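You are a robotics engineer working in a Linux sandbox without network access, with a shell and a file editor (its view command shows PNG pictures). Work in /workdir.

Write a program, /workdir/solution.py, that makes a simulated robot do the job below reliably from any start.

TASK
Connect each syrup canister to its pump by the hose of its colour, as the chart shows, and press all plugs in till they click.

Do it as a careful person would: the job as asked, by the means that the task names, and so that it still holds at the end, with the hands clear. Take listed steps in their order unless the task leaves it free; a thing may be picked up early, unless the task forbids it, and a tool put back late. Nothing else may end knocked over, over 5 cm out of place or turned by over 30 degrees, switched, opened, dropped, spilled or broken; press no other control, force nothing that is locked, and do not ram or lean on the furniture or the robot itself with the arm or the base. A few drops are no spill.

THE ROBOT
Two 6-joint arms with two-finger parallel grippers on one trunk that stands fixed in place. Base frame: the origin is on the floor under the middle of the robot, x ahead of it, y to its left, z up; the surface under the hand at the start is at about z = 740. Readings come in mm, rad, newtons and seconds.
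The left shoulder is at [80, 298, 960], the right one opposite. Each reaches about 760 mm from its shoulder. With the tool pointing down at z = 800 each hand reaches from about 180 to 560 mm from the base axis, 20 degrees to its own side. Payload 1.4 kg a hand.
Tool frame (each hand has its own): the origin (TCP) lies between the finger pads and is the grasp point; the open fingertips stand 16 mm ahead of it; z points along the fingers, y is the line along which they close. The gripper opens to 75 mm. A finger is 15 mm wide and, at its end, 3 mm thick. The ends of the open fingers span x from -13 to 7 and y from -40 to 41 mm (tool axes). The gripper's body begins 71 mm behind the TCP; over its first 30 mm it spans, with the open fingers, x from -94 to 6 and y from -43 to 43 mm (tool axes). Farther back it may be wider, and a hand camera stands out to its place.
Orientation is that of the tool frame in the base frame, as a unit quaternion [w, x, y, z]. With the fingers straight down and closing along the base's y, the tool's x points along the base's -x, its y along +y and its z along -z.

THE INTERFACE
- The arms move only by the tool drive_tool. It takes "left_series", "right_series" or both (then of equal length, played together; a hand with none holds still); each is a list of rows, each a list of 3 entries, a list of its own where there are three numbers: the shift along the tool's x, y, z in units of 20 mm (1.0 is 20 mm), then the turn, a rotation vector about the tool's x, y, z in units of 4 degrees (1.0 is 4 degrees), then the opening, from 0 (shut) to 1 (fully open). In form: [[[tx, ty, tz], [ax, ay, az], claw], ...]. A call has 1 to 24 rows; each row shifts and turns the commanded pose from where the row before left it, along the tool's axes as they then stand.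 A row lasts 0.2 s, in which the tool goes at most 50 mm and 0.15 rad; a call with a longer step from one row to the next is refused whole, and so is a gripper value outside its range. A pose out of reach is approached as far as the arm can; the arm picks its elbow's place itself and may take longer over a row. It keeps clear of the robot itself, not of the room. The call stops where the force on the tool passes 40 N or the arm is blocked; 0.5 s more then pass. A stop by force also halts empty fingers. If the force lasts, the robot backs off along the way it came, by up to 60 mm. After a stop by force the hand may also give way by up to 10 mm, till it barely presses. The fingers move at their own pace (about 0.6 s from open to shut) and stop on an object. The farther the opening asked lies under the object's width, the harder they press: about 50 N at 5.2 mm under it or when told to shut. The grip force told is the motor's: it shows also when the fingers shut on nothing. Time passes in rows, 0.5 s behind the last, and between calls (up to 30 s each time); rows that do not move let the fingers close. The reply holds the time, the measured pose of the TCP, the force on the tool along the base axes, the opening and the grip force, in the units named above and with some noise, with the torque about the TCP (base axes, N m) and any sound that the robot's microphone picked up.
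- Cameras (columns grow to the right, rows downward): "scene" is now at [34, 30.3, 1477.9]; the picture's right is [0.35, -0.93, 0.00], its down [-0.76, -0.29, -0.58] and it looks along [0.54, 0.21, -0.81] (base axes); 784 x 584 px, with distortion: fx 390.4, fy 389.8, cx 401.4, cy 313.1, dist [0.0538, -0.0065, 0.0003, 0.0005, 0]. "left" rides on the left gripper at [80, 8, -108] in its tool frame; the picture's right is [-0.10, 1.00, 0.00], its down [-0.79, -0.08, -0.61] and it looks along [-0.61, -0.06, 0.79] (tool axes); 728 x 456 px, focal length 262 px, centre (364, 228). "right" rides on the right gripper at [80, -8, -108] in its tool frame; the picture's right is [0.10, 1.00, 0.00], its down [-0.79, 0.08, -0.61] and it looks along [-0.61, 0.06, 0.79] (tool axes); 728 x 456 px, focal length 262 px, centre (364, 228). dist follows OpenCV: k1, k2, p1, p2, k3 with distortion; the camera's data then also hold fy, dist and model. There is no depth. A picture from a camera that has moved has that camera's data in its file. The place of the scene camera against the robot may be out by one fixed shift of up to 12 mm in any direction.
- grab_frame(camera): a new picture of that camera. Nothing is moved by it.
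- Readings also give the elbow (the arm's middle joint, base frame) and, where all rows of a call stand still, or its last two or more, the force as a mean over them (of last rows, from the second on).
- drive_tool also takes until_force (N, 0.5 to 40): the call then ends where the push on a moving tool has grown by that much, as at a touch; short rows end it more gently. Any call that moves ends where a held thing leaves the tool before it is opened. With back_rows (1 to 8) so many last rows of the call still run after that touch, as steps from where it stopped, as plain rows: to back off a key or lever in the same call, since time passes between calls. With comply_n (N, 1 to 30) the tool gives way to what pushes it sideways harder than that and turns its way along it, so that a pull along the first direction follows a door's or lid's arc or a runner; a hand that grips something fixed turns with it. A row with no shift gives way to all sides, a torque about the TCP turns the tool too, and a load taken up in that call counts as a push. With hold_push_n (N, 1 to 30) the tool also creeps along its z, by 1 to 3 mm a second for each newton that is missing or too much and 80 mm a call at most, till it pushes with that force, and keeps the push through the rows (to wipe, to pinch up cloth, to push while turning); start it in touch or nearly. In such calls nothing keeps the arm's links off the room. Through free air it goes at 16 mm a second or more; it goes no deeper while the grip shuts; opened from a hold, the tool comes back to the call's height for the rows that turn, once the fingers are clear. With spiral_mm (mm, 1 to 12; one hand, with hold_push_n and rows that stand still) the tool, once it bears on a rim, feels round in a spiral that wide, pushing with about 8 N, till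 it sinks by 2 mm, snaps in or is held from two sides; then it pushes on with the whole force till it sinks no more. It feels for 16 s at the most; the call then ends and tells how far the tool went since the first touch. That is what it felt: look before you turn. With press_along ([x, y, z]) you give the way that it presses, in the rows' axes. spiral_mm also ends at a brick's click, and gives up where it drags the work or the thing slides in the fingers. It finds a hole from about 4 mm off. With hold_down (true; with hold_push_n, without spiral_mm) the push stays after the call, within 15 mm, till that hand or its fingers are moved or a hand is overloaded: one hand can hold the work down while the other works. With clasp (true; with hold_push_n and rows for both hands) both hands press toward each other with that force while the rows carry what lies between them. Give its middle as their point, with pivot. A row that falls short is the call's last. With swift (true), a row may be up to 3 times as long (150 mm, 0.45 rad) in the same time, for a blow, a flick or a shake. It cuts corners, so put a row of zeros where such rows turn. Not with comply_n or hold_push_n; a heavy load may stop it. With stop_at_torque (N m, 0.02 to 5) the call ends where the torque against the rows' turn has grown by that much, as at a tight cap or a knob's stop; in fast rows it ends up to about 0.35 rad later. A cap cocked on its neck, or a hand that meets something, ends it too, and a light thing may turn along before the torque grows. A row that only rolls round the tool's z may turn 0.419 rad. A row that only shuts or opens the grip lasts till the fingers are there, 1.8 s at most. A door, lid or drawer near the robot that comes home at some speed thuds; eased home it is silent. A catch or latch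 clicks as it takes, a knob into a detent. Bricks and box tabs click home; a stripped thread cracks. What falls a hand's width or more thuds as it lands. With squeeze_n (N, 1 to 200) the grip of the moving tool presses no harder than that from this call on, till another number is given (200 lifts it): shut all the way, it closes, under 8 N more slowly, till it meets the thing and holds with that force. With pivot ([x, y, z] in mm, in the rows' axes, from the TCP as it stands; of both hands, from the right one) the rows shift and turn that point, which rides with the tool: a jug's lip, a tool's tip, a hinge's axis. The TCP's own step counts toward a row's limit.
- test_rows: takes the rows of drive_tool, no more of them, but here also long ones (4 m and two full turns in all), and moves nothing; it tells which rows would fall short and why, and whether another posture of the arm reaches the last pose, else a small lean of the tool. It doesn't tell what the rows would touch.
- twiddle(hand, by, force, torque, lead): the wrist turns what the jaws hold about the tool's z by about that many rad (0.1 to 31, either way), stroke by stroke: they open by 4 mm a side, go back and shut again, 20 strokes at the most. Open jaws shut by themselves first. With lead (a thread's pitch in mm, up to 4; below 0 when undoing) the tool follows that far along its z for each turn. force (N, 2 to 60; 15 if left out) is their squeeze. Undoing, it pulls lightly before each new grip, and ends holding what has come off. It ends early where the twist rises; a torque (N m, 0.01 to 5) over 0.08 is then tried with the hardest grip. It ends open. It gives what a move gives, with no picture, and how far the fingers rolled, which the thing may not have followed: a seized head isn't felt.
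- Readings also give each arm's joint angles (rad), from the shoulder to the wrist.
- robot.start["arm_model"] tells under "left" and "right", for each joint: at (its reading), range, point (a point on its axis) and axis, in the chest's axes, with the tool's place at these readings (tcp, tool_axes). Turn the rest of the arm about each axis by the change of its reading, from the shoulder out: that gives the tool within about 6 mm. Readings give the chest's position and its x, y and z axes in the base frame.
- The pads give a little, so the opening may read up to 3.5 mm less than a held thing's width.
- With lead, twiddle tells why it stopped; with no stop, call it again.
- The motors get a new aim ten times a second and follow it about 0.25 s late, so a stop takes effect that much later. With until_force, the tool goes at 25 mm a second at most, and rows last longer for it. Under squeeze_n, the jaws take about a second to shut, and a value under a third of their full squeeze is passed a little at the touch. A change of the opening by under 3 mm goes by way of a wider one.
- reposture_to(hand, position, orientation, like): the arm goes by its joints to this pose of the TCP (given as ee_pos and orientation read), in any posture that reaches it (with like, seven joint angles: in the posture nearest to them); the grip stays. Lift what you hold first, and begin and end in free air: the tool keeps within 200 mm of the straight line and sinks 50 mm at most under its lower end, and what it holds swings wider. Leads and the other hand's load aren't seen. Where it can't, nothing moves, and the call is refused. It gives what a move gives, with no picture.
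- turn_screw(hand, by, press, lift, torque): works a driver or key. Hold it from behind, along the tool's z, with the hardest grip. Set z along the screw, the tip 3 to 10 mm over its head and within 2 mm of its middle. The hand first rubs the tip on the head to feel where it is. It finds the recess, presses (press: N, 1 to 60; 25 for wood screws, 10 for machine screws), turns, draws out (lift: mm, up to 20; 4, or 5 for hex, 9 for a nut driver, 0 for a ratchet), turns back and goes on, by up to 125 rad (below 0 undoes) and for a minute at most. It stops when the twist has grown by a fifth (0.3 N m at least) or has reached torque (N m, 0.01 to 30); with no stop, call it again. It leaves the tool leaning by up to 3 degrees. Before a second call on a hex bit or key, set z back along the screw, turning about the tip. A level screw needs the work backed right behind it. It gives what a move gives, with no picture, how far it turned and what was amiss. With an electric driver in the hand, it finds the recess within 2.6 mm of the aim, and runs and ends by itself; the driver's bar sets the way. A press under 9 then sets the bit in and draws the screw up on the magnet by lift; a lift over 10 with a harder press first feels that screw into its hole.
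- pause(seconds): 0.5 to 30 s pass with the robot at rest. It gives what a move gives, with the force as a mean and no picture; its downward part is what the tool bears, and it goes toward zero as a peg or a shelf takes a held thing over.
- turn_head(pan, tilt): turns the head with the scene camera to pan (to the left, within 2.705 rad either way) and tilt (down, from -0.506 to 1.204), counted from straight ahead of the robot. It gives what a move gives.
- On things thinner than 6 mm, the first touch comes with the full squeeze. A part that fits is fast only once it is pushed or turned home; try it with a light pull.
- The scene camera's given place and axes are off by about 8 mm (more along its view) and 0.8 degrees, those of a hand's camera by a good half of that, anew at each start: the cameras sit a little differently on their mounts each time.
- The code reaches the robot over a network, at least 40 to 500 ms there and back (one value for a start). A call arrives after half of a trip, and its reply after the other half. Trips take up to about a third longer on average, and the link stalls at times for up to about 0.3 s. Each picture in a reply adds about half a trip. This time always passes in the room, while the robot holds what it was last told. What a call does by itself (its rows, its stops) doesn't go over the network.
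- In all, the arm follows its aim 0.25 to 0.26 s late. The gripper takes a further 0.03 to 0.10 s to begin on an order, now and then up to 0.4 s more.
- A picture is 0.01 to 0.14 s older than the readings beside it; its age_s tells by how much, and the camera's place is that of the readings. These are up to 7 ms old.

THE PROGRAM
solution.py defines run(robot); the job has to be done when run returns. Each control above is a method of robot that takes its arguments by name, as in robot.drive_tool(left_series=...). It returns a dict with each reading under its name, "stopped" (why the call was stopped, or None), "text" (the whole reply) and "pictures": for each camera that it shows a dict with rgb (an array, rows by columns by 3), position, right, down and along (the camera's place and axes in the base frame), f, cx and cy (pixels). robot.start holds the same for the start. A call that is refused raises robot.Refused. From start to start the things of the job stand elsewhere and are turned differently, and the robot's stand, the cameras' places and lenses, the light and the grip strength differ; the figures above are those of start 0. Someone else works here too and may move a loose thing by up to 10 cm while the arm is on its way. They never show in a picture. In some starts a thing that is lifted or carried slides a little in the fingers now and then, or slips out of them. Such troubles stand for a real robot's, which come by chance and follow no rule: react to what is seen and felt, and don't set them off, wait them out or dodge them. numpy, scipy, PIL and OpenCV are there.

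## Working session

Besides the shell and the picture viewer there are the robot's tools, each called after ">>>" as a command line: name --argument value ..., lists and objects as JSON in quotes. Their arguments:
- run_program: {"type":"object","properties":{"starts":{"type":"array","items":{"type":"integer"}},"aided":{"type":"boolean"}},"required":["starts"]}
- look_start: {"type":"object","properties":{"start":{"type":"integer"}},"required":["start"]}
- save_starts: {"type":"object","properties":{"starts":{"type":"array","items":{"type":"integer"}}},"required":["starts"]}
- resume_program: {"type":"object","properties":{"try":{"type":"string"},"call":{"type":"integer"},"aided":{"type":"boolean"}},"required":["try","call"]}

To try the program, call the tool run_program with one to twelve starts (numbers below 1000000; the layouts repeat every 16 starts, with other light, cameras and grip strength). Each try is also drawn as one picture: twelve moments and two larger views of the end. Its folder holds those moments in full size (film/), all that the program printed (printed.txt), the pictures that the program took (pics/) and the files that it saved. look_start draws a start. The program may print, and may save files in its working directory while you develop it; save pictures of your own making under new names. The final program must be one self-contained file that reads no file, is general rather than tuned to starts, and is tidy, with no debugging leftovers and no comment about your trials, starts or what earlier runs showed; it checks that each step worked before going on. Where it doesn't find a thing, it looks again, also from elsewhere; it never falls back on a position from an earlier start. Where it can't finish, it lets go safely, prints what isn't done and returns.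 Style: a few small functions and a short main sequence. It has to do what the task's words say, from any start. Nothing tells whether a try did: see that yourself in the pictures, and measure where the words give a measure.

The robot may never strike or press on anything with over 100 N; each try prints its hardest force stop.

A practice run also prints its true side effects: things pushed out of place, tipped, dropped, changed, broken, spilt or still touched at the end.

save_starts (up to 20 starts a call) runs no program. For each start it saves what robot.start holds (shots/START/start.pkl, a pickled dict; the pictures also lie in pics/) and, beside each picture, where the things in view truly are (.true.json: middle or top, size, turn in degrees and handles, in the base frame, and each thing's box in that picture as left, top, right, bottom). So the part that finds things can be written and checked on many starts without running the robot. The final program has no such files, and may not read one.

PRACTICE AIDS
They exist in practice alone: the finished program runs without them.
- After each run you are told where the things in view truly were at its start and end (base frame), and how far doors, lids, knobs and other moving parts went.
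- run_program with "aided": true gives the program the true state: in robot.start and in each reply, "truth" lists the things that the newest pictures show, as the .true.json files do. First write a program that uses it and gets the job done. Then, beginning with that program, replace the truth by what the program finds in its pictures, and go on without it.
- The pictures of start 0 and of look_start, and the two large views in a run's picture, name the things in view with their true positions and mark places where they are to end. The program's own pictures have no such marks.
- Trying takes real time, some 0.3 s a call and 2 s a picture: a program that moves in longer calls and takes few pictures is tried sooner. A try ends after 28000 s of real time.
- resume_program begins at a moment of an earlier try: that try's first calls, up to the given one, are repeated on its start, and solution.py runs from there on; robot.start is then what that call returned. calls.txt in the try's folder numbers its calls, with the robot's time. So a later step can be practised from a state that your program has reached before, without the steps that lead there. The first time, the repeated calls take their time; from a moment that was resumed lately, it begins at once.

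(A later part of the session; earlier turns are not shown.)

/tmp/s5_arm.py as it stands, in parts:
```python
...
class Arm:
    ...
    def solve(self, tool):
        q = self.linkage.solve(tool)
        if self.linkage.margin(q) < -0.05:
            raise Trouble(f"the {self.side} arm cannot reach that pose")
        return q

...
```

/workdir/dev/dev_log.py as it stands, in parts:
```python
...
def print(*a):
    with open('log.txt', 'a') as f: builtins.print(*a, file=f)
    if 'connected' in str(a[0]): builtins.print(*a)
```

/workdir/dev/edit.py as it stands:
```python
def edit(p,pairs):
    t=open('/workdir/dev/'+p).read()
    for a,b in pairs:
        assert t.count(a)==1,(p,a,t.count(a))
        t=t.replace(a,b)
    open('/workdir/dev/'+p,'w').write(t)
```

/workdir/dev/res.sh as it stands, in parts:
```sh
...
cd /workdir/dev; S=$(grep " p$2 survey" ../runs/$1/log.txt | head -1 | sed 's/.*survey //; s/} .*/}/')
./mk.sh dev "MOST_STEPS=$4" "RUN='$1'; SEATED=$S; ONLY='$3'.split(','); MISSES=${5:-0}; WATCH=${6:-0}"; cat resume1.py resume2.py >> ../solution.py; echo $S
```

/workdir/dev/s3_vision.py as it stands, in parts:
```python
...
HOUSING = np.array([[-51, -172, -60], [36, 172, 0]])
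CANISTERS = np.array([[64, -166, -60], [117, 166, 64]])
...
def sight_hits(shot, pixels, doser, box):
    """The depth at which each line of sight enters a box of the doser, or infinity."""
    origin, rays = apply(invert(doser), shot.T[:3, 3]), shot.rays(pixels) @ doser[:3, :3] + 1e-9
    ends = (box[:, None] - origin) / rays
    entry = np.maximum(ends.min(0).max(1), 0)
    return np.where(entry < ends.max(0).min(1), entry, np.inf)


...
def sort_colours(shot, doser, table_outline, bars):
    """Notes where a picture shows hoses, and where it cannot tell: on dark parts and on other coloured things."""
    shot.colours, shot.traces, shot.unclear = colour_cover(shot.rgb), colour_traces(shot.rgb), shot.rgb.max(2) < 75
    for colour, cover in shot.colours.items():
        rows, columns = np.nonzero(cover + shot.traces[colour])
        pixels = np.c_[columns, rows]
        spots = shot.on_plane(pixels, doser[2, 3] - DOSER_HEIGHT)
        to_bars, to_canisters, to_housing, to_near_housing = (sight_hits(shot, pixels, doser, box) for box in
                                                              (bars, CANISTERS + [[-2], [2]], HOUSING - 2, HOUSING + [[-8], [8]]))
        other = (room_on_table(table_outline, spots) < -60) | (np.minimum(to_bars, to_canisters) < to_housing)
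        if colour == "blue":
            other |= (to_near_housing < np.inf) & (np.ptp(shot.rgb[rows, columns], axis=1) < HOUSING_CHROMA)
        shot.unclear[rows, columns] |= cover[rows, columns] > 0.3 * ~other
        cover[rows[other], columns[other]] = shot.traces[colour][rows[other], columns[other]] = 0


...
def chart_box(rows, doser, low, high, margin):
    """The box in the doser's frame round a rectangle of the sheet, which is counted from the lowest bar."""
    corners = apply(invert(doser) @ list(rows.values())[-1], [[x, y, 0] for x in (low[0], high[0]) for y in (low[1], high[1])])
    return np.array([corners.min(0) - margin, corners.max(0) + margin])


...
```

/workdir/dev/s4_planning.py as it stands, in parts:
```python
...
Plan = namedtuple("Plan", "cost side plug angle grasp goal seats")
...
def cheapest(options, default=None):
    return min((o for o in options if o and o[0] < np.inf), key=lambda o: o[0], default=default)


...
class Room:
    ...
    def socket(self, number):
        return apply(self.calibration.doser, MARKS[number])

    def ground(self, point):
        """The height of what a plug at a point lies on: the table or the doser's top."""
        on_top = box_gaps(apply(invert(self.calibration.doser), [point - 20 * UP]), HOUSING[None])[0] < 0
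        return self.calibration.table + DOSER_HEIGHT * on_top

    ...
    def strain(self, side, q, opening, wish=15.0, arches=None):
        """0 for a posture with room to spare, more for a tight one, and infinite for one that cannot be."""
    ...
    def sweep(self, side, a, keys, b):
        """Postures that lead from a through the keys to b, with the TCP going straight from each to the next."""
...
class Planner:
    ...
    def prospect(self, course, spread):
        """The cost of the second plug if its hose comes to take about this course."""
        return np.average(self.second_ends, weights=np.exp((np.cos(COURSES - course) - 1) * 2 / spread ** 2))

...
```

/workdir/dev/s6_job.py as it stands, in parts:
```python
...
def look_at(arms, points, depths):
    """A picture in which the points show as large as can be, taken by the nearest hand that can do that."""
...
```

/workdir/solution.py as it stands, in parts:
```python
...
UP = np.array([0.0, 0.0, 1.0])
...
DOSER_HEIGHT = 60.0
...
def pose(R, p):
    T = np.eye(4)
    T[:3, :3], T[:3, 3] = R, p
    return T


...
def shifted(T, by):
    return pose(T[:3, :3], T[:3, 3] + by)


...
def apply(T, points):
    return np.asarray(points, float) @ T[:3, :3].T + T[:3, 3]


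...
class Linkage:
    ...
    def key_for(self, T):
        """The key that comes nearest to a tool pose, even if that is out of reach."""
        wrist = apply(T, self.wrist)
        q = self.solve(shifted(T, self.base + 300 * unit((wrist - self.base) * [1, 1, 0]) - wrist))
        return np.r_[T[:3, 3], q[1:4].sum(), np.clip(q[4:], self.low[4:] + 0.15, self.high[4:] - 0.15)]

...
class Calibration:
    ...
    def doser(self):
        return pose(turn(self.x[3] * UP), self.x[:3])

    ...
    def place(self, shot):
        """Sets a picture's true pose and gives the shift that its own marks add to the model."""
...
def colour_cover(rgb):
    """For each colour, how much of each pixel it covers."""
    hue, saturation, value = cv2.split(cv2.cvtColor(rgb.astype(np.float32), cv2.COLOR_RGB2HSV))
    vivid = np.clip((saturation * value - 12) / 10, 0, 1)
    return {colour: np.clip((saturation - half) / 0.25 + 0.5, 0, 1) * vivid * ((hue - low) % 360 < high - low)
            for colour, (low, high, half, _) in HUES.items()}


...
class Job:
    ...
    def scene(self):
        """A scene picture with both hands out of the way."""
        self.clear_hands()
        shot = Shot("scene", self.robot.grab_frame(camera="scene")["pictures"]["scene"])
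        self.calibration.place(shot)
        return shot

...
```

```bash
cd /workdir; python3 - <<'E'
import dis,types,builtins,solution,ast
def walk(c):
    yield c
    for k in c.co_consts:
        if isinstance(k,types.CodeType): yield from walk(k)
src=open('solution.py').read()
used=set()
for c in walk(compile(src,'s','exec')):
    for i in dis.get_instructions(c):
        if i.opname in('LOAD_GLOBAL',) and not hasattr(solution,i.argval) and not hasattr(builtins,i.argval): print('undefined',c.co_name,i.argval)
        if i.opname in('LOAD_GLOBAL','LOAD_NAME','LOAD_ATTR','LOAD_METHOD'): used.add(i.argval)
for n in ast.walk(ast.parse(src)):
    if isinstance(n,(ast.FunctionDef,ast.ClassDef)) and n.name not in used and n.name not in src.replace('def '+n.name,''): print('unused',n.name)
print([k for k in vars(solution) if k not in used and not k.startswith('__')])
E
grep -v '#dev$' -n dev/s[0-9]_*.py | awk -F: '{l=$0; sub(/^[^:]*:[^:]*:/,"",l); if (length(l)>128) print}' | cut -c1-200; cp solution.py /tmp/before.py
```

```text
unused __init__
unused __init__
unused __init__
unused __init__
unused __init__
unused __init__
unused __init__
unused __init__
unused __init__
['run']
dev/s3_vision.py:50:                                                              (bars, CANISTERS + [[-2], [2]], HOUSING - 2, HOUSING + [[-8], [8]]))
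dev/s3_vision.py:169:    centre = np.linalg.solve(sum(across) + 0.01 * np.eye(3), sum(A @ eye for A, eye in zip(across, eyes)) + 0.01 * plugs[1].centre)
dev/s3_vision.py:343:    return max(cv2.matchTemplate(wide, other, cv2.TM_CCORR).max() / (np.linalg.norm(wide) * np.linalg.norm(other) + 1e-9) for other in others)
dev/s4_planning.py:22:                for skew in (0, 10, -10, 20, -20, 30, -30) for roll in (0, 13, -13, 25, -25, 50, -50, 80, -80, 115, -115, 150, -150))
dev/s4_planning.py:63:        self.chart, self.bars = chart_box(rows, doser, (-250, -250), (170, 72), 10), chart_box(rows, doser, (-73, -165), (73, 13), 10)
dev/s4_planning.py:223:            paths.append(self.sweep(side, a, np.c_[round_, np.maximum(keys[:, 2], self.calibration.table + height), keys[:, 3:]], b))
dev/s4_planning.py:359:        return sorted(((cost + self.room.clutter(plug, self.colour) / 2, plug) for cost, plug in stages if cost < np.inf), key=lambda s: s[0])
dev/s4_planning.py:409:                    best = cheapest([best, Plan(grasp.cost + crowding + goal.cost, side, stretch, angle, grasp, goal, False)], best)
dev/s4_planning.py:417:            yield self.prospect(bend * course, 0.2), self.room.socket(self.socket) + self.doser[:3, :3] @ [x, bend * y, -45], -bend * self.doser[:3, 1]
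dev/s4_planning.py:430:        landings = self.landings(bend, bearing) if plan.seats else [(c, apply(place, -s * UP), place[:3, 2]) for c, s in ((0, 230), (2, 160))]
dev/s4_planning.py:470:            keys = [start + [0, 0, 150, 0, 0, 0], linkage.key_for(tool), linkage.key_for(pose(tool[:3, :3], np.r_[front[:2], height]))]
dev/s5_arm.py:44:        steps = np.array([gap(self.linkage.tool(a), self.linkage.tool(b)) + (abs(a - b).max(),) for a, b in zip(aims, aims[1:])])
dev/s5_arm.py:71:                                              orientation=reply[self.side + "_orientation"], like=reply[self.side + "_joint angles"]))
dev/s5_arm.py:124:        return next((s for s in shifts if self.room.strain(self.side, self.linkage.solve(shifted(tool, s)), 26) < np.inf), 15 * UP)
dev/s6_job.py:133:    fits = [fit_plug(shots, colour, p, room.ground(p.centre)) for p in guesses if -10 < p.centre[2] - room.calibration.table < 200]
dev/s6_job.py:485:                yield self.room.sort_colours(look_at(self.arms.values(), apply(self.calibration.doser, [[x, y, -DOSER_HEIGHT]]), [260]))
dev/s6_job.py:491:        return [c for c, sockets in self.wanted.items() if any(s not in self.room.seated or s in self.room.unsure for s in sockets)]
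```

```bash
cd /workdir/dev; cat > e42.py <<'E'
from edit import edit
edit('s3_vision.py',[
('''(sight_hits(shot, pixels, doser, box) for box in
                                                              (bars, CANISTERS + [[-2], [2]], HOUSING - 2, HOUSING + [[-8], [8]]))''',
'''(
            sight_hits(shot, pixels, doser, box) for box in (bars, CANISTERS + [[-2], [2]], HOUSING - 2, HOUSING + [[-8], [8]]))'''),
('''0.01 * np.eye(3), sum(A @ eye''','''0.01 * np.eye(3),
                             sum(A @ eye'''),
('''+ 1e-9) for other in others)''','''+ 1e-9)
               for other in others)''')])
edit('s4_planning.py',[
('''30, -30) for roll''','''30, -30)
                for roll'''),
('''        self.chart, self.bars = chart_box(rows, doser, (-250, -250), (170, 72), 10), chart_box(rows, doser, (-73, -165), (73, 13), 10)
''','''        self.chart = chart_box(rows, doser, (-250, -250), (170, 72), 10)
        self.bars = chart_box(rows, doser, (-73, -165), (73, 13), 10)
'''),
('''            paths.append(self.sweep(side, a, np.c_[round_, np.maximum(keys[:, 2], self.calibration.table + height), keys[:, 3:]], b))
''','''            lifted = np.maximum(keys[:, 2], self.calibration.table + height)
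            paths.append(self.sweep(side, a, np.c_[round_, lifted, keys[:, 3:]], b))
'''),
('''if cost < np.inf), key=lambda s: s[0])''','''if cost < np.inf),
                      key=lambda s: s[0])'''),
('''                    best = cheapest([best, Plan(grasp.cost + crowding + goal.cost, side, stretch, angle, grasp, goal, False)], best)
''','''                    plan = Plan(grasp.cost + crowding + goal.cost, side, stretch, angle, grasp, goal, False)
                    best = cheapest([best, plan], best)
'''),
('''            yield self.prospect(bend * course, 0.2), self.room.socket(self.socket) + self.doser[:3, :3] @ [x, bend * y, -45], -bend * self.doser[:3, 1]
''','''            spot = self.room.socket(self.socket) + self.doser[:3, :3] @ [x, bend * y, -45]
            yield self.prospect(bend * course, 0.2), spot, -bend * self.doser[:3, 1]
'''),
('''        landings = self.landings(bend, bearing) if plan.seats else [(c, apply(place, -s * UP), place[:3, 2]) for c, s in ((0, 230), (2, 160))]
''','''        behind = [(cost, apply(place, -length * UP), place[:3, 2]) for cost, length in ((0, 230), (2, 160))]
        landings = self.landings(bend, bearing) if plan.seats else behind
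'''),
('''linkage.key_for(tool), linkage.key_for(pose(''','''linkage.key_for(tool),
                    linkage.key_for(pose(''')])
edit('s5_arm.py',[
('''.max(),) for a, b in zip(aims''','''.max(),)
                          for a, b in zip(aims'''),
('''"_orientation"], like=reply''','''"_orientation"],
                                              like=reply'''),
('''        return next((s for s in shifts if self.room.strain(self.side, self.linkage.solve(shifted(tool, s)), 26) < np.inf), 15 * UP)
''','''        free = (s for s in shifts if self.room.strain(self.side, self.linkage.solve(shifted(tool, s)), 26) < np.inf)
        return next(free, 15 * UP)
''')])
edit('s6_job.py',[
('''room.ground(p.centre)) for p in guesses if -10''','''room.ground(p.centre))
            for p in guesses if -10'''),
('''                yield self.room.sort_colours(look_at(self.arms.values(), apply(self.calibration.doser, [[x, y, -DOSER_HEIGHT]]), [260]))
''','''                spot = apply(self.calibration.doser, [[x, y, -DOSER_HEIGHT]])
                yield self.room.sort_colours(look_at(self.arms.values(), spot, [260]))
'''),
('''        return [c for c, sockets in self.wanted.items() if any(s not in self.room.seated or s in self.room.unsure for s in sockets)]
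''','''        return [colour for colour, sockets in self.wanted.items()
                if any(socket not in self.room.seated or socket in self.room.unsure for socket in sockets)]
''')])
E
python3 e42.py; ./mk.sh final; cd ..; python3 -c "import solution"; diff /tmp/before.py solution.py | grep '^>' ; cp dev/s[0-9]_*.py dev/bak10/; cp solution.py dev/bak10/final.py
```

```text
>         to_bars, to_canisters, to_housing, to_near_housing = (
>             sight_hits(shot, pixels, doser, box) for box in (bars, CANISTERS + [[-2], [2]], HOUSING - 2, HOUSING + [[-8], [8]]))
>     centre = np.linalg.solve(sum(across) + 0.01 * np.eye(3),
>                              sum(A @ eye for A, eye in zip(across, eyes)) + 0.01 * plugs[1].centre)
>     return max(cv2.matchTemplate(wide, other, cv2.TM_CCORR).max() / (np.linalg.norm(wide) * np.linalg.norm(other) + 1e-9)
>                for other in others)
>                 for skew in (0, 10, -10, 20, -20, 30, -30)
>                 for roll in (0, 13, -13, 25, -25, 50, -50, 80, -80, 115, -115, 150, -150))
>         self.chart = chart_box(rows, doser, (-250, -250), (170, 72), 10)
>         self.bars = chart_box(rows, doser, (-73, -165), (73, 13), 10)
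>             lifted = np.maximum(keys[:, 2], self.calibration.table + height)
>             paths.append(self.sweep(side, a, np.c_[round_, lifted, keys[:, 3:]], b))
>         return sorted(((cost + self.room.clutter(plug, self.colour) / 2, plug) for cost, plug in stages if cost < np.inf),
>                       key=lambda s: s[0])
>                     plan = Plan(grasp.cost + crowding + goal.cost, side, stretch, angle, grasp, goal, False)
>                     best = cheapest([best, plan], best)
>             spot = self.room.socket(self.socket) + self.doser[:3, :3] @ [x, bend * y, -45]
>             yield self.prospect(bend * course, 0.2), spot, -bend * self.doser[:3, 1]
>         behind = [(cost, apply(place, -length * UP), place[:3, 2]) for cost, length in ((0, 230), (2, 160))]
>         landings = self.landings(bend, bearing) if plan.seats else behind
>             keys = [start + [0, 0, 150, 0, 0, 0], linkage.key_for(tool),
>                     linkage.key_for(pose(tool[:3, :3], np.r_[front[:2], height]))]
>         steps = np.array([gap(self.linkage.tool(a), self.linkage.tool(b)) + (abs(a - b).max(),)
>                           for a, b in zip(aims, aims[1:])])
>                                               orientation=reply[self.side + "_orientation"],
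>                                               like=reply[self.side + "_joint angles"]))
>         free = (s for s in shifts if self.room.strain(self.side, self.linkage.solve(shifted(tool, s)), 26) < np.inf)
>         return next(free, 15 * UP)
>     fits = [fit_plug(shots, colour, p, room.ground(p.centre))
>             for p in guesses if -10 < p.centre[2] - room.calibration.table < 200]
>                 spot = apply(self.calibration.doser, [[x, y, -DOSER_HEIGHT]])
>                 yield self.room.sort_colours(look_at(self.arms.values(), spot, [260]))
>         return [colour for colour, sockets in self.wanted.items()
>                 if any(socket not in self.room.seated or socket in self.room.unsure for socket in sockets)]
```

>>> run_program --starts '[213,217,211,210,215,220]'

```text
start 213: the program ran to its end; ended at 1284 s after 573 calls; force stops 0; side effects: none; picture: runs/039_start213/film.png
truly, at the start (base frame, mm): yellow hose middle [318.0, 426.0, 743.0]; yellow hose plug middle [176.0, 386.0, 746.0], turned -90.0 degrees; yellow hose plug middle [461.0, 389.0, 746.0], turned -89.0 degrees; orange hose middle [405.0, -350.0, 743.0]; orange hose plug middle [261.0, -316.0, 746.0], turned -88.0 degrees; orange hose plug middle [545.0, -305.0, 746.0], turned -88.0 degrees; green hose middle [454.0, -214.0, 743.0]; green hose plug middle [306.0, -210.0, 746.0], turned -76.0 degrees; green hose plug middle [583.0, -141.0, 746.0], turned -76.0 degrees; red hose middle [394.0, 495.0, 743.0]; red hose plug middle [250.0, 465.0, 746.0], turned -93.0 degrees; red hose plug middle [534.0, 447.0, 746.0], turned -93.0 degrees; blue hose middle [336.0, 377.0, 743.0]; blue hose plug middle [198.0, 325.0, 746.0], turned -85.0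 degrees; blue hose plug middle [482.0, 352.0, 746.0], turned -85.0 degrees; purple hose middle [379.0, -224.0, 750.0]
truly, at the end (base frame, mm): yellow hose middle [406.0, 160.0, 862.0]; yellow hose plug middle [355.0, 97.0, 808.0], turned -39.0 degrees; yellow hose plug middle [445.0, 210.0, 873.0], turned 135.0 degrees; orange hose middle [445.0, 176.0, 869.0]; orange hose plug middle [355.0, 210.0, 808.0], turned -47.0 degrees; orange hose plug middle [445.0, 154.0, 873.0], turned -11.0 degrees; green hose middle [408.0, 57.0, 886.0]; green hose plug middle [355.0, -14.0, 808.0], turned -97.0 degrees; green hose plug middle [445.0, 98.0, 873.0], turned 34.0 degrees; red hose middle [408.0, 86.0, 889.0]; red hose plug middle [355.0, 154.0, 808.0], turned -38.0 degrees; red hose plug middle [445.0, 42.0, 874.0], turned 177.0 degrees; blue hose middle [410.0, -5.0, 870.0]; blue hose plug middle [355.0, -70.0, 808.0], turned -26.0 degrees; blue hose plug middle [446.0, -14.0, 874.0], turned -139.0 degrees; purple hose middle [436.0, 0.0, 893.0]
the left hand cannot take the orange plug as it lies
no orange plug lies where one was expected
no orange plug lies where one was expected
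the left hand cannot take the yellow plug as it lies
all six hoses are connected, and all plugs have clicked

start 217: the program ran to its end; ended at 1546 s after 675 calls; force stops 0; side effects: none; picture: runs/039_start217/film.png
truly, at the start (base frame, mm): yellow hose middle [317.0, 495.0, 743.0]; yellow hose plug middle [175.0, 456.0, 746.0], turned -90.0 degrees; yellow hose plug middle [460.0, 456.0, 746.0], turned -90.0 degrees; orange hose middle [433.0, -285.0, 743.0]; orange hose plug middle [285.0, -282.0, 746.0], turned -76.0 degrees; orange hose plug middle [561.0, -212.0, 746.0], turned -76.0 degrees; green hose middle [374.0, -84.0, 743.0]; green hose plug middle [248.0, -7.0, 746.0], turned -106.0 degrees; green hose plug middle [522.0, -86.0, 746.0], turned -106.0 degrees; red hose middle [370.0, 615.0, 743.0]; red hose plug middle [234.0, 558.0, 746.0], turned -83.0 degrees; red hose plug middle [517.0, 594.0, 746.0], turned -83.0 degrees; blue hose middle [339.0, 362.0, 743.0]; blue hose plug middle [212.0, 285.0, 746.0], turned -74.0 degrees; blue hose plug middle [486.0, 363.0, 746.0], turned -74.0 degrees; purple hose middle [359.0, -199.0, 743.0]
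truly, at the end (base frame, mm): yellow hose middle [396.0, 273.0, 876.0]; yellow hose plug middle [355.0, 198.0, 808.0], turned -27.0 degrees; yellow hose plug middle [445.0, 310.0, 873.0], turned 149.0 degrees; orange hose middle [414.0, 239.0, 879.0]; orange hose plug middle [355.0, 310.0, 808.0], turned -38.0 degrees; orange hose plug middle [445.0, 254.0, 874.0], turned -101.0 degrees; green hose middle [416.0, 110.0, 890.0]; green hose plug middle [355.0, 86.0, 808.0], turned -37.0 degrees; green hose plug middle [445.0, 198.0, 873.0], turned 4.0 degrees; red hose middle [405.0, 178.0, 889.0]; red hose plug middle [355.0, 254.0, 808.0], turned -26.0 degrees; red hose plug middle [445.0, 142.0, 873.0], turned 160.0 degrees; blue hose middle [407.0, 91.0, 887.0]; blue hose plug middle [355.0, 30.0, 808.0], turned -37.0 degrees; blue hose plug middle [445.0, 86.0, 873.0], turned -139.0 degrees; purple hose middle [443.0, 93.0, 881.0]
the left arm would find no free way with the yellow plug
the left arm would find no free way with the yellow plug
the left arm would find no free way with the yellow plug
the left arm finds no free way
the left arm would find no free way with the yellow plug
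the left arm finds no free way
the left arm would find no free way with the yellow plug
the left arm would find no free way with the yellow plug
the left arm would find no free way with the yellow plug
the pin does not find the socket
the yellow plug is laid down again
all six hoses are connected, and all plugs have clicked

start 211: the program ran to its end; ended at 1082 s after 466 calls; force stops 0; side effects: none; picture: runs/039_start211/film.png
truly, at the start (base frame, mm): yellow hose middle [431.0, 612.0, 743.0]; yellow hose plug middle [291.0, 569.0, 746.0], turned -88.0 degrees; orange hose middle [384.0, -161.0, 744.0]; orange hose plug middle [248.0, -105.0, 746.0], turned -97.0 degrees; orange hose plug middle [528.0, -136.0, 748.0], turned -94.0 degrees; green hose middle [355.0, 29.0, 743.0]; green hose plug middle [235.0, 116.0, 746.0], turned -110.0 degrees; green hose plug middle [502.0, 16.0, 746.0], turned -110.0 degrees; red hose middle [447.0, 695.0, 743.0]; red hose plug middle [299.0, 686.0, 746.0], turned -102.0 degrees; blue hose middle [377.0, 481.0, 743.0]; blue hose plug middle [248.0, 409.0, 746.0], turned -76.0 degrees; blue hose plug middle [525.0, 478.0, 746.0], turned -76.0 degrees; purple hose middle [437.0, -127.0, 745.0]; purple hose plug middle [300.0, -71.0, 747.0], turned -98.0 degrees; purple hose plug middle [581.0, -101.0, 746.0], turned -94.0 degrees
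truly, at the end (base frame, mm): yellow hose middle [456.0, 374.0, 874.0]; yellow hose plug middle [405.0, 298.0, 808.0], turned -38.0 degrees; yellow hose plug middle [495.0, 410.0, 873.0], turned 174.0 degrees; orange hose middle [475.0, 380.0, 888.0]; orange hose plug middle [495.0, 354.0, 873.0], turned -56.0 degrees; orange hose plug middle [405.0, 410.0, 808.0], turned 101.0 degrees; green hose middle [472.0, 229.0, 889.0]; green hose plug middle [405.0, 186.0, 808.0], turned -68.0 degrees; green hose plug middle [495.0, 298.0, 873.0], turned 54.0 degrees; red hose middle [490.0, 318.0, 884.0]; red hose plug middle [405.0, 354.0, 808.0], turned -77.0 degrees; red hose plug middle [495.0, 242.0, 873.0], turned -160.0 degrees; blue hose middle [460.0, 192.0, 887.0]; blue hose plug middle [405.0, 130.0, 808.0], turned -68.0 degrees; blue hose plug middle [495.0, 186.0, 873.0], turned -150.0 degrees; purple hose middle [446.0, 165.0, 876.0]
no purple plug lies where one was expected
no purple plug lies where one was expected
all six hoses are connected, and all plugs have clicked

start 210: the program ran to its end; ended at 977 s after 481 calls; force stops 0; side effects: none; picture: runs/039_start210/film.png
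truly, at the start (base frame, mm): yellow hose middle [465.0, 329.0, 743.0]; yellow hose plug middle [318.0, 324.0, 746.0], turned -104.0 degrees; orange hose middle [407.0, -320.0, 743.0]; orange hose plug middle [259.0, -332.0, 746.0], turned -70.0 degrees; orange hose plug middle [527.0, -235.0, 746.0], turned -70.0 degrees; green hose middle [454.0, -183.0, 743.0]; green hose plug middle [325.0, -110.0, 746.0], turned -105.0 degrees; green hose plug middle [602.0, -180.0, 746.0], turned -104.0 degrees; red hose middle [380.0, 489.0, 744.0]; red hose plug middle [236.0, 441.0, 746.0], turned -88.0 degrees; red hose plug middle [530.0, 475.0, 748.0], turned -72.0 degrees; blue hose middle [443.0, 447.0, 745.0]; blue hose plug middle [312.0, 389.0, 747.0], turned -78.0 degrees; blue hose plug middle [579.0, 407.0, 746.0], turned -94.0 degrees; purple hose middle [530.0, -187.0, 749.0]; purple hose plug middle [381.0, -151.0, 752.0], turned -89.0 degrees
truly, at the end (base frame, mm): yellow hose middle [480.0, 212.0, 886.0]; yellow hose plug middle [405.0, 148.0, 808.0], turned -56.0 degrees; yellow hose plug middle [495.0, 260.0, 873.0], turned 168.0 degrees; orange hose middle [492.0, 232.0, 885.0]; orange hose plug middle [405.0, 260.0, 808.0], turned -47.0 degrees; orange hose plug middle [495.0, 204.0, 873.0], turned 20.0 degrees; green hose middle [469.0, 74.0, 892.0]; green hose plug middle [405.0, 36.0, 808.0], turned -59.0 degrees; green hose plug middle [495.0, 148.0, 873.0], turned 17.0 degrees; red hose middle [475.0, 166.0, 890.0]; red hose plug middle [405.0, 204.0, 808.0], turned -68.0 degrees; red hose plug middle [495.0, 92.0, 873.0], turned 135.0 degrees; blue hose middle [458.0, 20.0, 899.0]; blue hose plug middle [405.0, -20.0, 808.0], turned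 68.0 degrees; blue hose plug middle [495.0, 36.0, 873.0], turned -105.0 degrees; purple hose middle [478.0, 64.0, 884.0]
no blue plug lies where one was expected
all six hoses are connected, and all plugs have clicked

start 215: the program ran to its end; ended at 958 s after 466 calls; force stops 0; side effects: none; picture: runs/039_start215/film.png
truly, at the start (base frame, mm): yellow hose middle [450.0, 579.0, 743.0]; yellow hose plug middle [306.0, 545.0, 746.0], turned -92.0 degrees; yellow hose plug middle [591.0, 535.0, 746.0], turned -92.0 degrees; orange hose middle [535.0, -207.0, 743.0]; orange hose plug middle [387.0, -213.0, 746.0], turned -72.0 degrees; orange hose plug middle [659.0, -127.0, 746.0], turned -72.0 degrees; green hose middle [538.0, -60.0, 745.0]; green hose plug middle [408.0, 10.0, 747.0], turned -103.0 degrees; green hose plug middle [685.0, -55.0, 746.0], turned -103.0 degrees; red hose middle [548.0, 659.0, 743.0]; red hose plug middle [401.0, 644.0, 746.0], turned -100.0 degrees; blue hose middle [436.0, 468.0, 743.0]; blue hose plug middle [290.0, 443.0, 746.0], turned -96.0 degrees; purple hose middle [451.0, -35.0, 743.0]; purple hose plug middle [321.0, 34.0, 746.0], turned -103.0 degrees; purple hose plug middle [599.0, -28.0, 746.0], turned -103.0 degrees
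truly, at the end (base frame, mm): yellow hose middle [536.0, 305.0, 887.0]; yellow hose plug middle [455.0, 248.0, 808.0], turned -68.0 degrees; yellow hose plug middle [545.0, 360.0, 873.0], turned -139.0 degrees; orange hose middle [512.0, 300.0, 879.0]; orange hose plug middle [455.0, 360.0, 808.0], turned -89.0 degrees; orange hose plug middle [545.0, 304.0, 873.0], turned 27.0 degrees; green hose middle [516.0, 189.0, 898.0]; green hose plug middle [455.0, 136.0, 808.0], turned -87.0 degrees; green hose plug middle [545.0, 248.0, 873.0], turned 67.0 degrees; red hose middle [540.0, 266.0, 882.0]; red hose plug middle [456.0, 304.0, 808.0], turned -84.0 degrees; red hose plug middle [545.0, 192.0, 873.0], turned -162.0 degrees; blue hose middle [540.0, 117.0, 886.0]; blue hose plug middle [455.0, 80.0, 808.0], turned -68.0 degrees; blue hose plug middle [545.0, 136.0, 874.0], turned -160.0 degrees; purple hose middle [497.0, 115.0, 876.0]
all six hoses are connected, and all plugs have clicked

start 220: the program ran to its end; ended at 1021 s after 535 calls; force stops 0; side effects: none; picture: runs/039_start220/film.png
truly, at the start (base frame, mm): yellow hose middle [447.0, 559.0, 743.0]; yellow hose plug middle [301.0, 540.0, 746.0], turned -98.0 degrees; yellow hose plug middle [583.0, 501.0, 746.0], turned -98.0 degrees; orange hose middle [476.0, -54.0, 743.0]; orange hose plug middle [353.0, 28.0, 746.0], turned -108.0 degrees; orange hose plug middle [624.0, -61.0, 746.0], turned -108.0 degrees; green hose middle [433.0, 6.0, 749.0]; green hose plug middle [312.0, 87.0, 746.0], turned -108.0 degrees; green hose plug middle [582.0, -1.0, 746.0], turned -108.0 degrees; red hose middle [467.0, 676.0, 743.0]; red hose plug middle [324.0,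 637.0, 746.0], turned -90.0 degrees; blue hose middle [353.0, 455.0, 743.0]; blue hose plug middle [220.0, 390.0, 746.0], turned -79.0 degrees; blue hose plug middle [500.0, 443.0, 746.0], turned -79.0 degrees; purple hose middle [386.0, -51.0, 745.0]; purple hose plug middle [239.0, -40.0, 746.0], turned -79.0 degrees
truly, at the end (base frame, mm): yellow hose middle [425.0, 331.0, 869.0]; yellow hose plug middle [405.0, 248.0, 808.0], turned -41.0 degrees; yellow hose plug middle [495.0, 360.0, 873.0], turned 43.0 degrees; orange hose middle [491.0, 336.0, 878.0]; orange hose plug middle [495.0, 304.0, 873.0], turned 1.0 degrees; orange hose plug middle [405.0, 360.0, 808.0], turned 92.0 degrees; green hose middle [481.0, 209.0, 883.0]; green hose plug middle [495.0, 248.0, 873.0], turned 62.0 degrees; green hose plug middle [405.0, 136.0, 808.0], turned 113.0 degrees; red hose middle [480.0, 254.0, 881.0]; red hose plug middle [405.0, 304.0, 809.0], turned -56.0 degrees; red hose plug middle [495.0, 192.0, 873.0], turned 178.0 degrees; blue hose middle [491.0, 119.0, 885.0]; blue hose plug middle [405.0, 80.0, 808.0], turned -68.0 degrees; blue hose plug middle [495.0, 136.0, 874.0], turned -134.0 degrees; purple hose middle [445.0, 115.0, 877.0]
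another hose has come along with the yellow plug
the yellow plug is laid down again
another hose has come along with the yellow plug
the yellow plug is laid down again
another hose has come along with the yellow plug
the yellow plug is laid down again
the left hand cannot take the yellow plug as it lies
all six hoses are connected, and all plugs have clicked
```

```bash
cd /workdir; cmp solution.py dev/bak10/final.py && echo same; python3 - <<'E'
from PIL import Image, ImageDraw
import glob,os
W=Image.new('RGB',(520*3,420*2))
for i,s in enumerate([213,217,211,210,215,220]):
    f=sorted(glob.glob(f'runs/039_start{s}/pics/*scene.png'),key=lambda f:int(os.path.basename(f).split('_')[0]))[-1]
    im=Image.open(f).convert('RGB').crop((220,120,560,395)).resize((520,420),Image.LANCZOS)
    ImageDraw.Draw(im).text((5,5),f'{s} '+os.path.basename(f),fill=(255,0,0))
    W.paste(im,(520*(i%3),420*(i//3)))
W.save('/tmp/m0.png')
E
```

```text
same
```

View /tmp/m0.png

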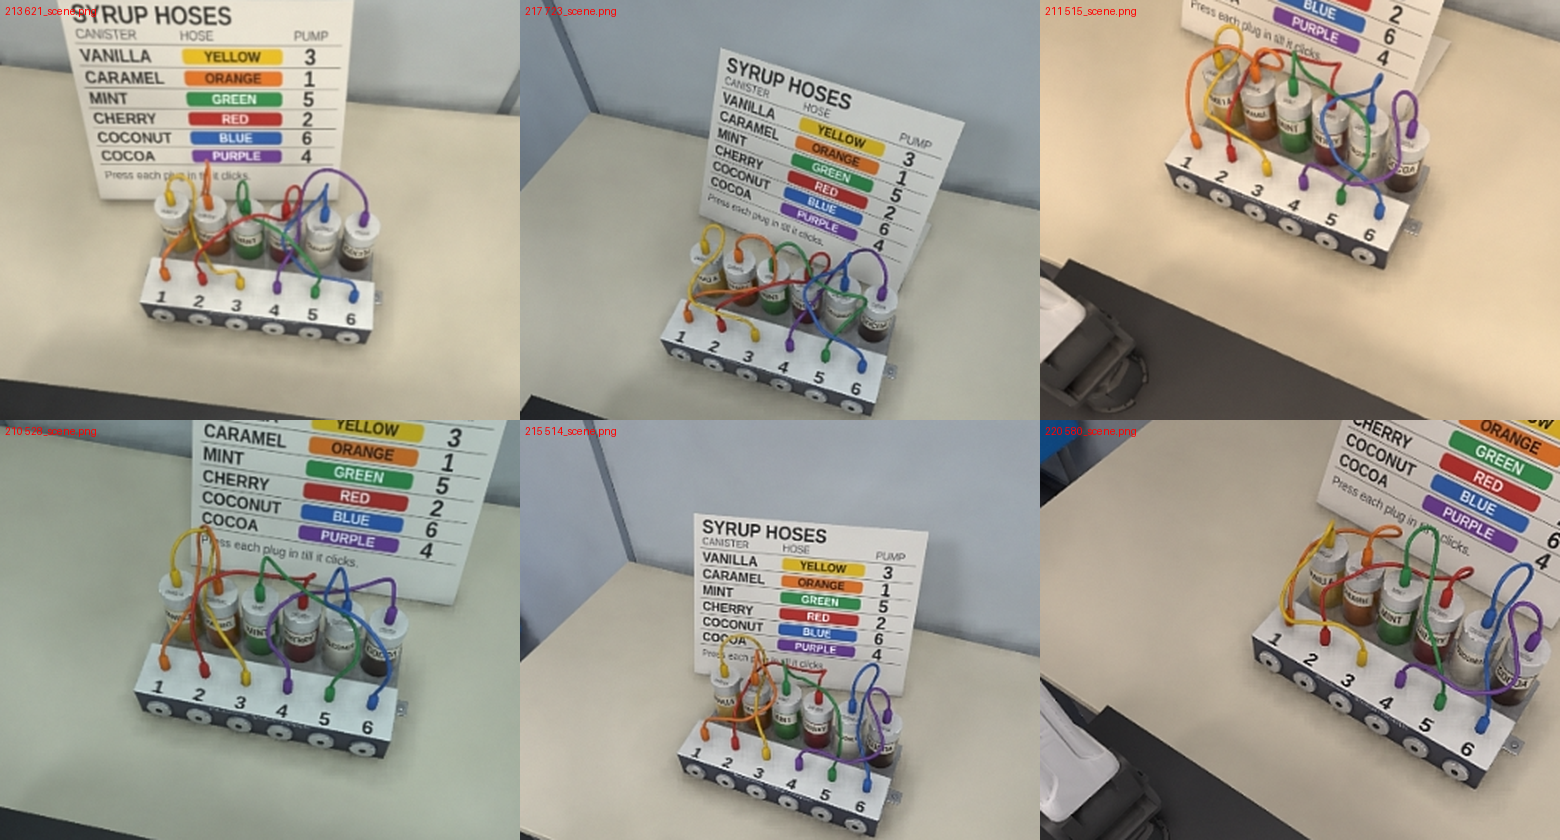

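```bash
cd /workdir; cat runs/039_start220/printed.txt; python3 - <<'E'
from PIL import Image, ImageDraw
import glob,os
fs=sorted(glob.glob('runs/039_start220/pics/*.png'),key=lambda f:int(os.path.basename(f).split('_')[0]))
print(' '.join(os.path.basename(f)[:-4] for f in fs))
sc=[f for f in fs if 'scene' in f][3:]
W=Image.new('RGB',(320*5,240*4))
for i,f in enumerate(sc[:20]):
    im=Image.open(f).convert('RGB').crop((130,60,730,510)).resize((320,240),Image.LANCZOS)
    ImageDraw.Draw(im).text((5,5),os.path.basename(f),fill=(255,0,0))
    W.paste(im,(320*(i%5),240*(i//5)))
W.save('/tmp/m0.png')
E
```

```text
another hose has come along with the yellow plug
the yellow plug is laid down again
another hose has come along with the yellow plug
the yellow plug is laid down again
another hose has come along with the yellow plug
the yellow plug is laid down again
the left hand cannot take the yellow plug as it lies
all six hoses are connected, and all plugs have clicked
000_scene 000_left 000_right 006_scene 009_left 011_left 013_left 016_left 018_left 021_left 023_left 026_left 028_left 035_right 037_right 040_right 043_right 047_right 049_right 052_right 054_right 058_scene 062_left 067_left 071_scene 074_left 077_left 095_left 105_scene 107_left 110_left 112_left 124_left 136_scene 139_left 141_left 154_left 165_scene 167_left 169_left 184_left 193_scene 195_left 197_left 199_left 212_left 221_scene 223_left 225_left 233_left 242_scene 244_left 247_scene 250_right 253_right 273_scene 275_left 277_left 289_left 299_scene 301_left 303_left 315_left 328_scene 338_left 354_scene 356_left 359_left 361_left 363_left 374_left 388_scene 390_left 393_left 407_left 416_scene 418_left 420_left 422_left 430_left 446_scene 449_right 451_right 466_scene 468_right 470_right 479_right 499_scene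 501_left 503_left 505_left 517_left 528_scene 530_left 532_left 542_left 551_scene 554_left 556_left 565_left 580_scene
```

View /tmp/m0.png

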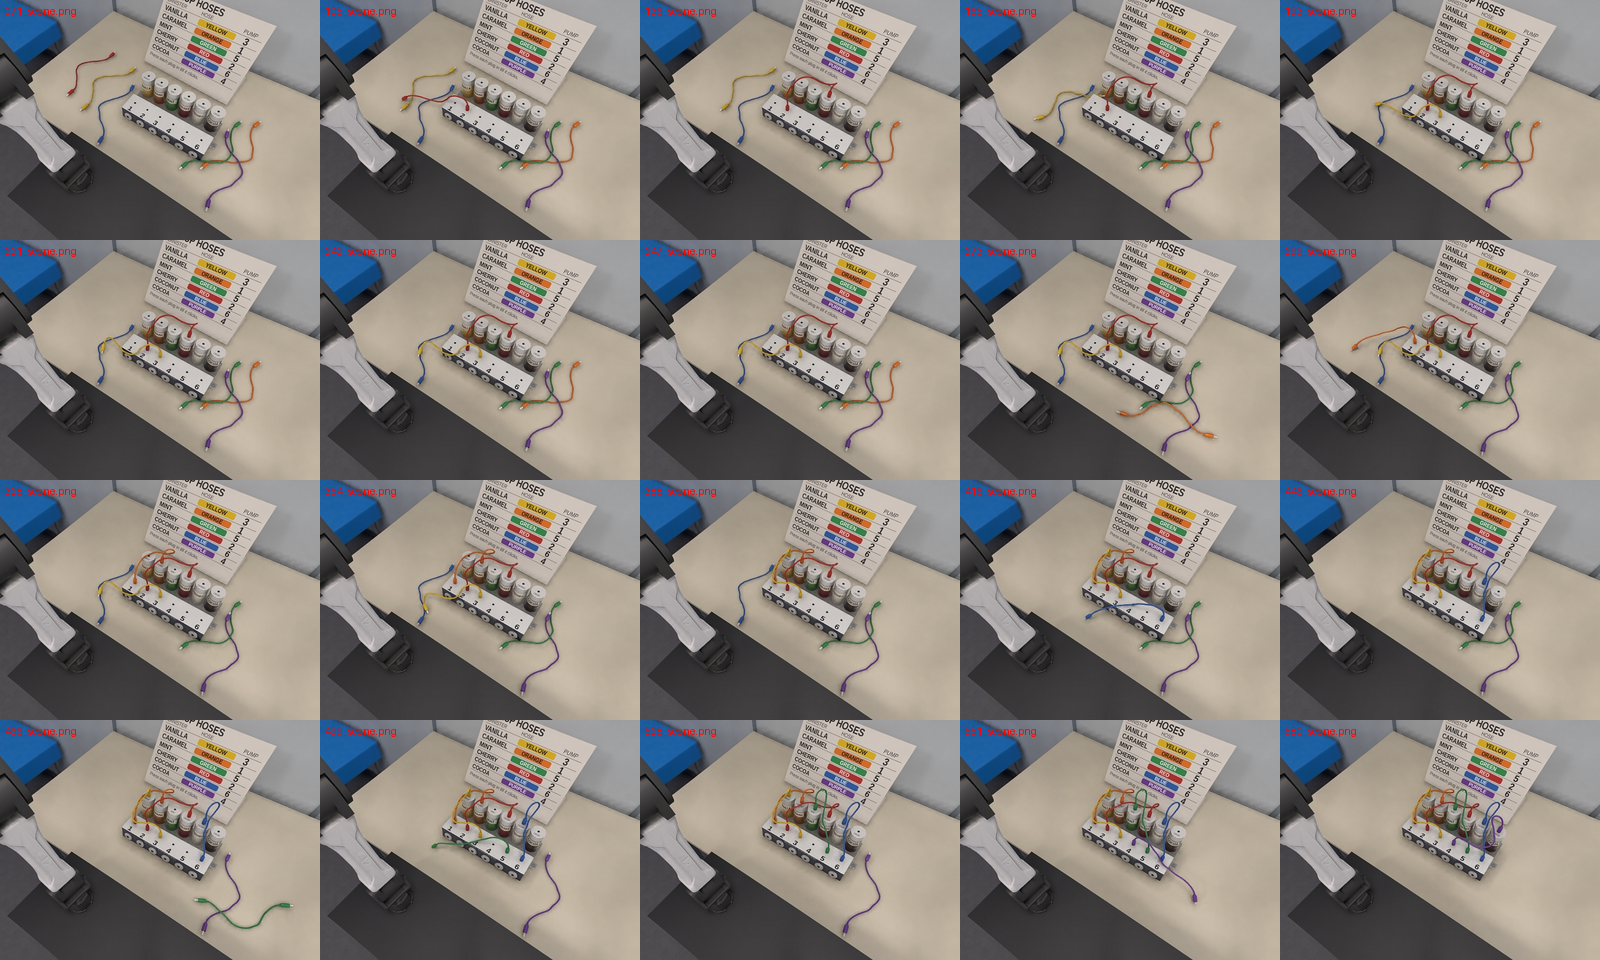

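```bash
cd /workdir; python3 - <<'E'
import cv2,numpy as np,glob,json
import solution as S
T=[]
for f in ['039_start220/pics/%03d_left.png'%n for n in (154,184,212,233,374)]+['037_start5027/pics/515_left.png']:
    im=cv2.imread('runs/'+f); c=im[150:270,304:424]
    cov=S.colour_cover(c[...,::-1].copy())
    m=np.dstack([0*cov['red'],cov['yellow']*255,cov['orange']*255]).astype(np.uint8)
    T.append(np.vstack([cv2.resize(x,None,fx=2.1,fy=2.1,interpolation=cv2.INTER_NEAREST) for x in (c,m)]))
    h=cv2.cvtColor(c[...,::-1].astype(np.float32),cv2.COLOR_RGB2HSV)
    k=(cov['yellow']+cov['orange']>0.8); k[:, :48]=0; k[:,72:]=0; k[75:]=0
    print(f,np.percentile(h[...,0][k],[5,25,50,75,95]).round())
cv2.imwrite('/tmp/m.png',np.hstack(T))
E
```

```text
039_start220/pics/154_left.png [32. 36. 37. 38. 39.]
039_start220/pics/184_left.png [33. 37. 39. 40. 40.]
039_start220/pics/212_left.png [32. 36. 37. 38. 39.]
039_start220/pics/233_left.png [32. 37. 38. 38. 39.]
039_start220/pics/374_left.png [33. 37. 38. 39. 40.]
037_start5027/pics/515_left.png [21. 22. 36. 41. 42.]
```

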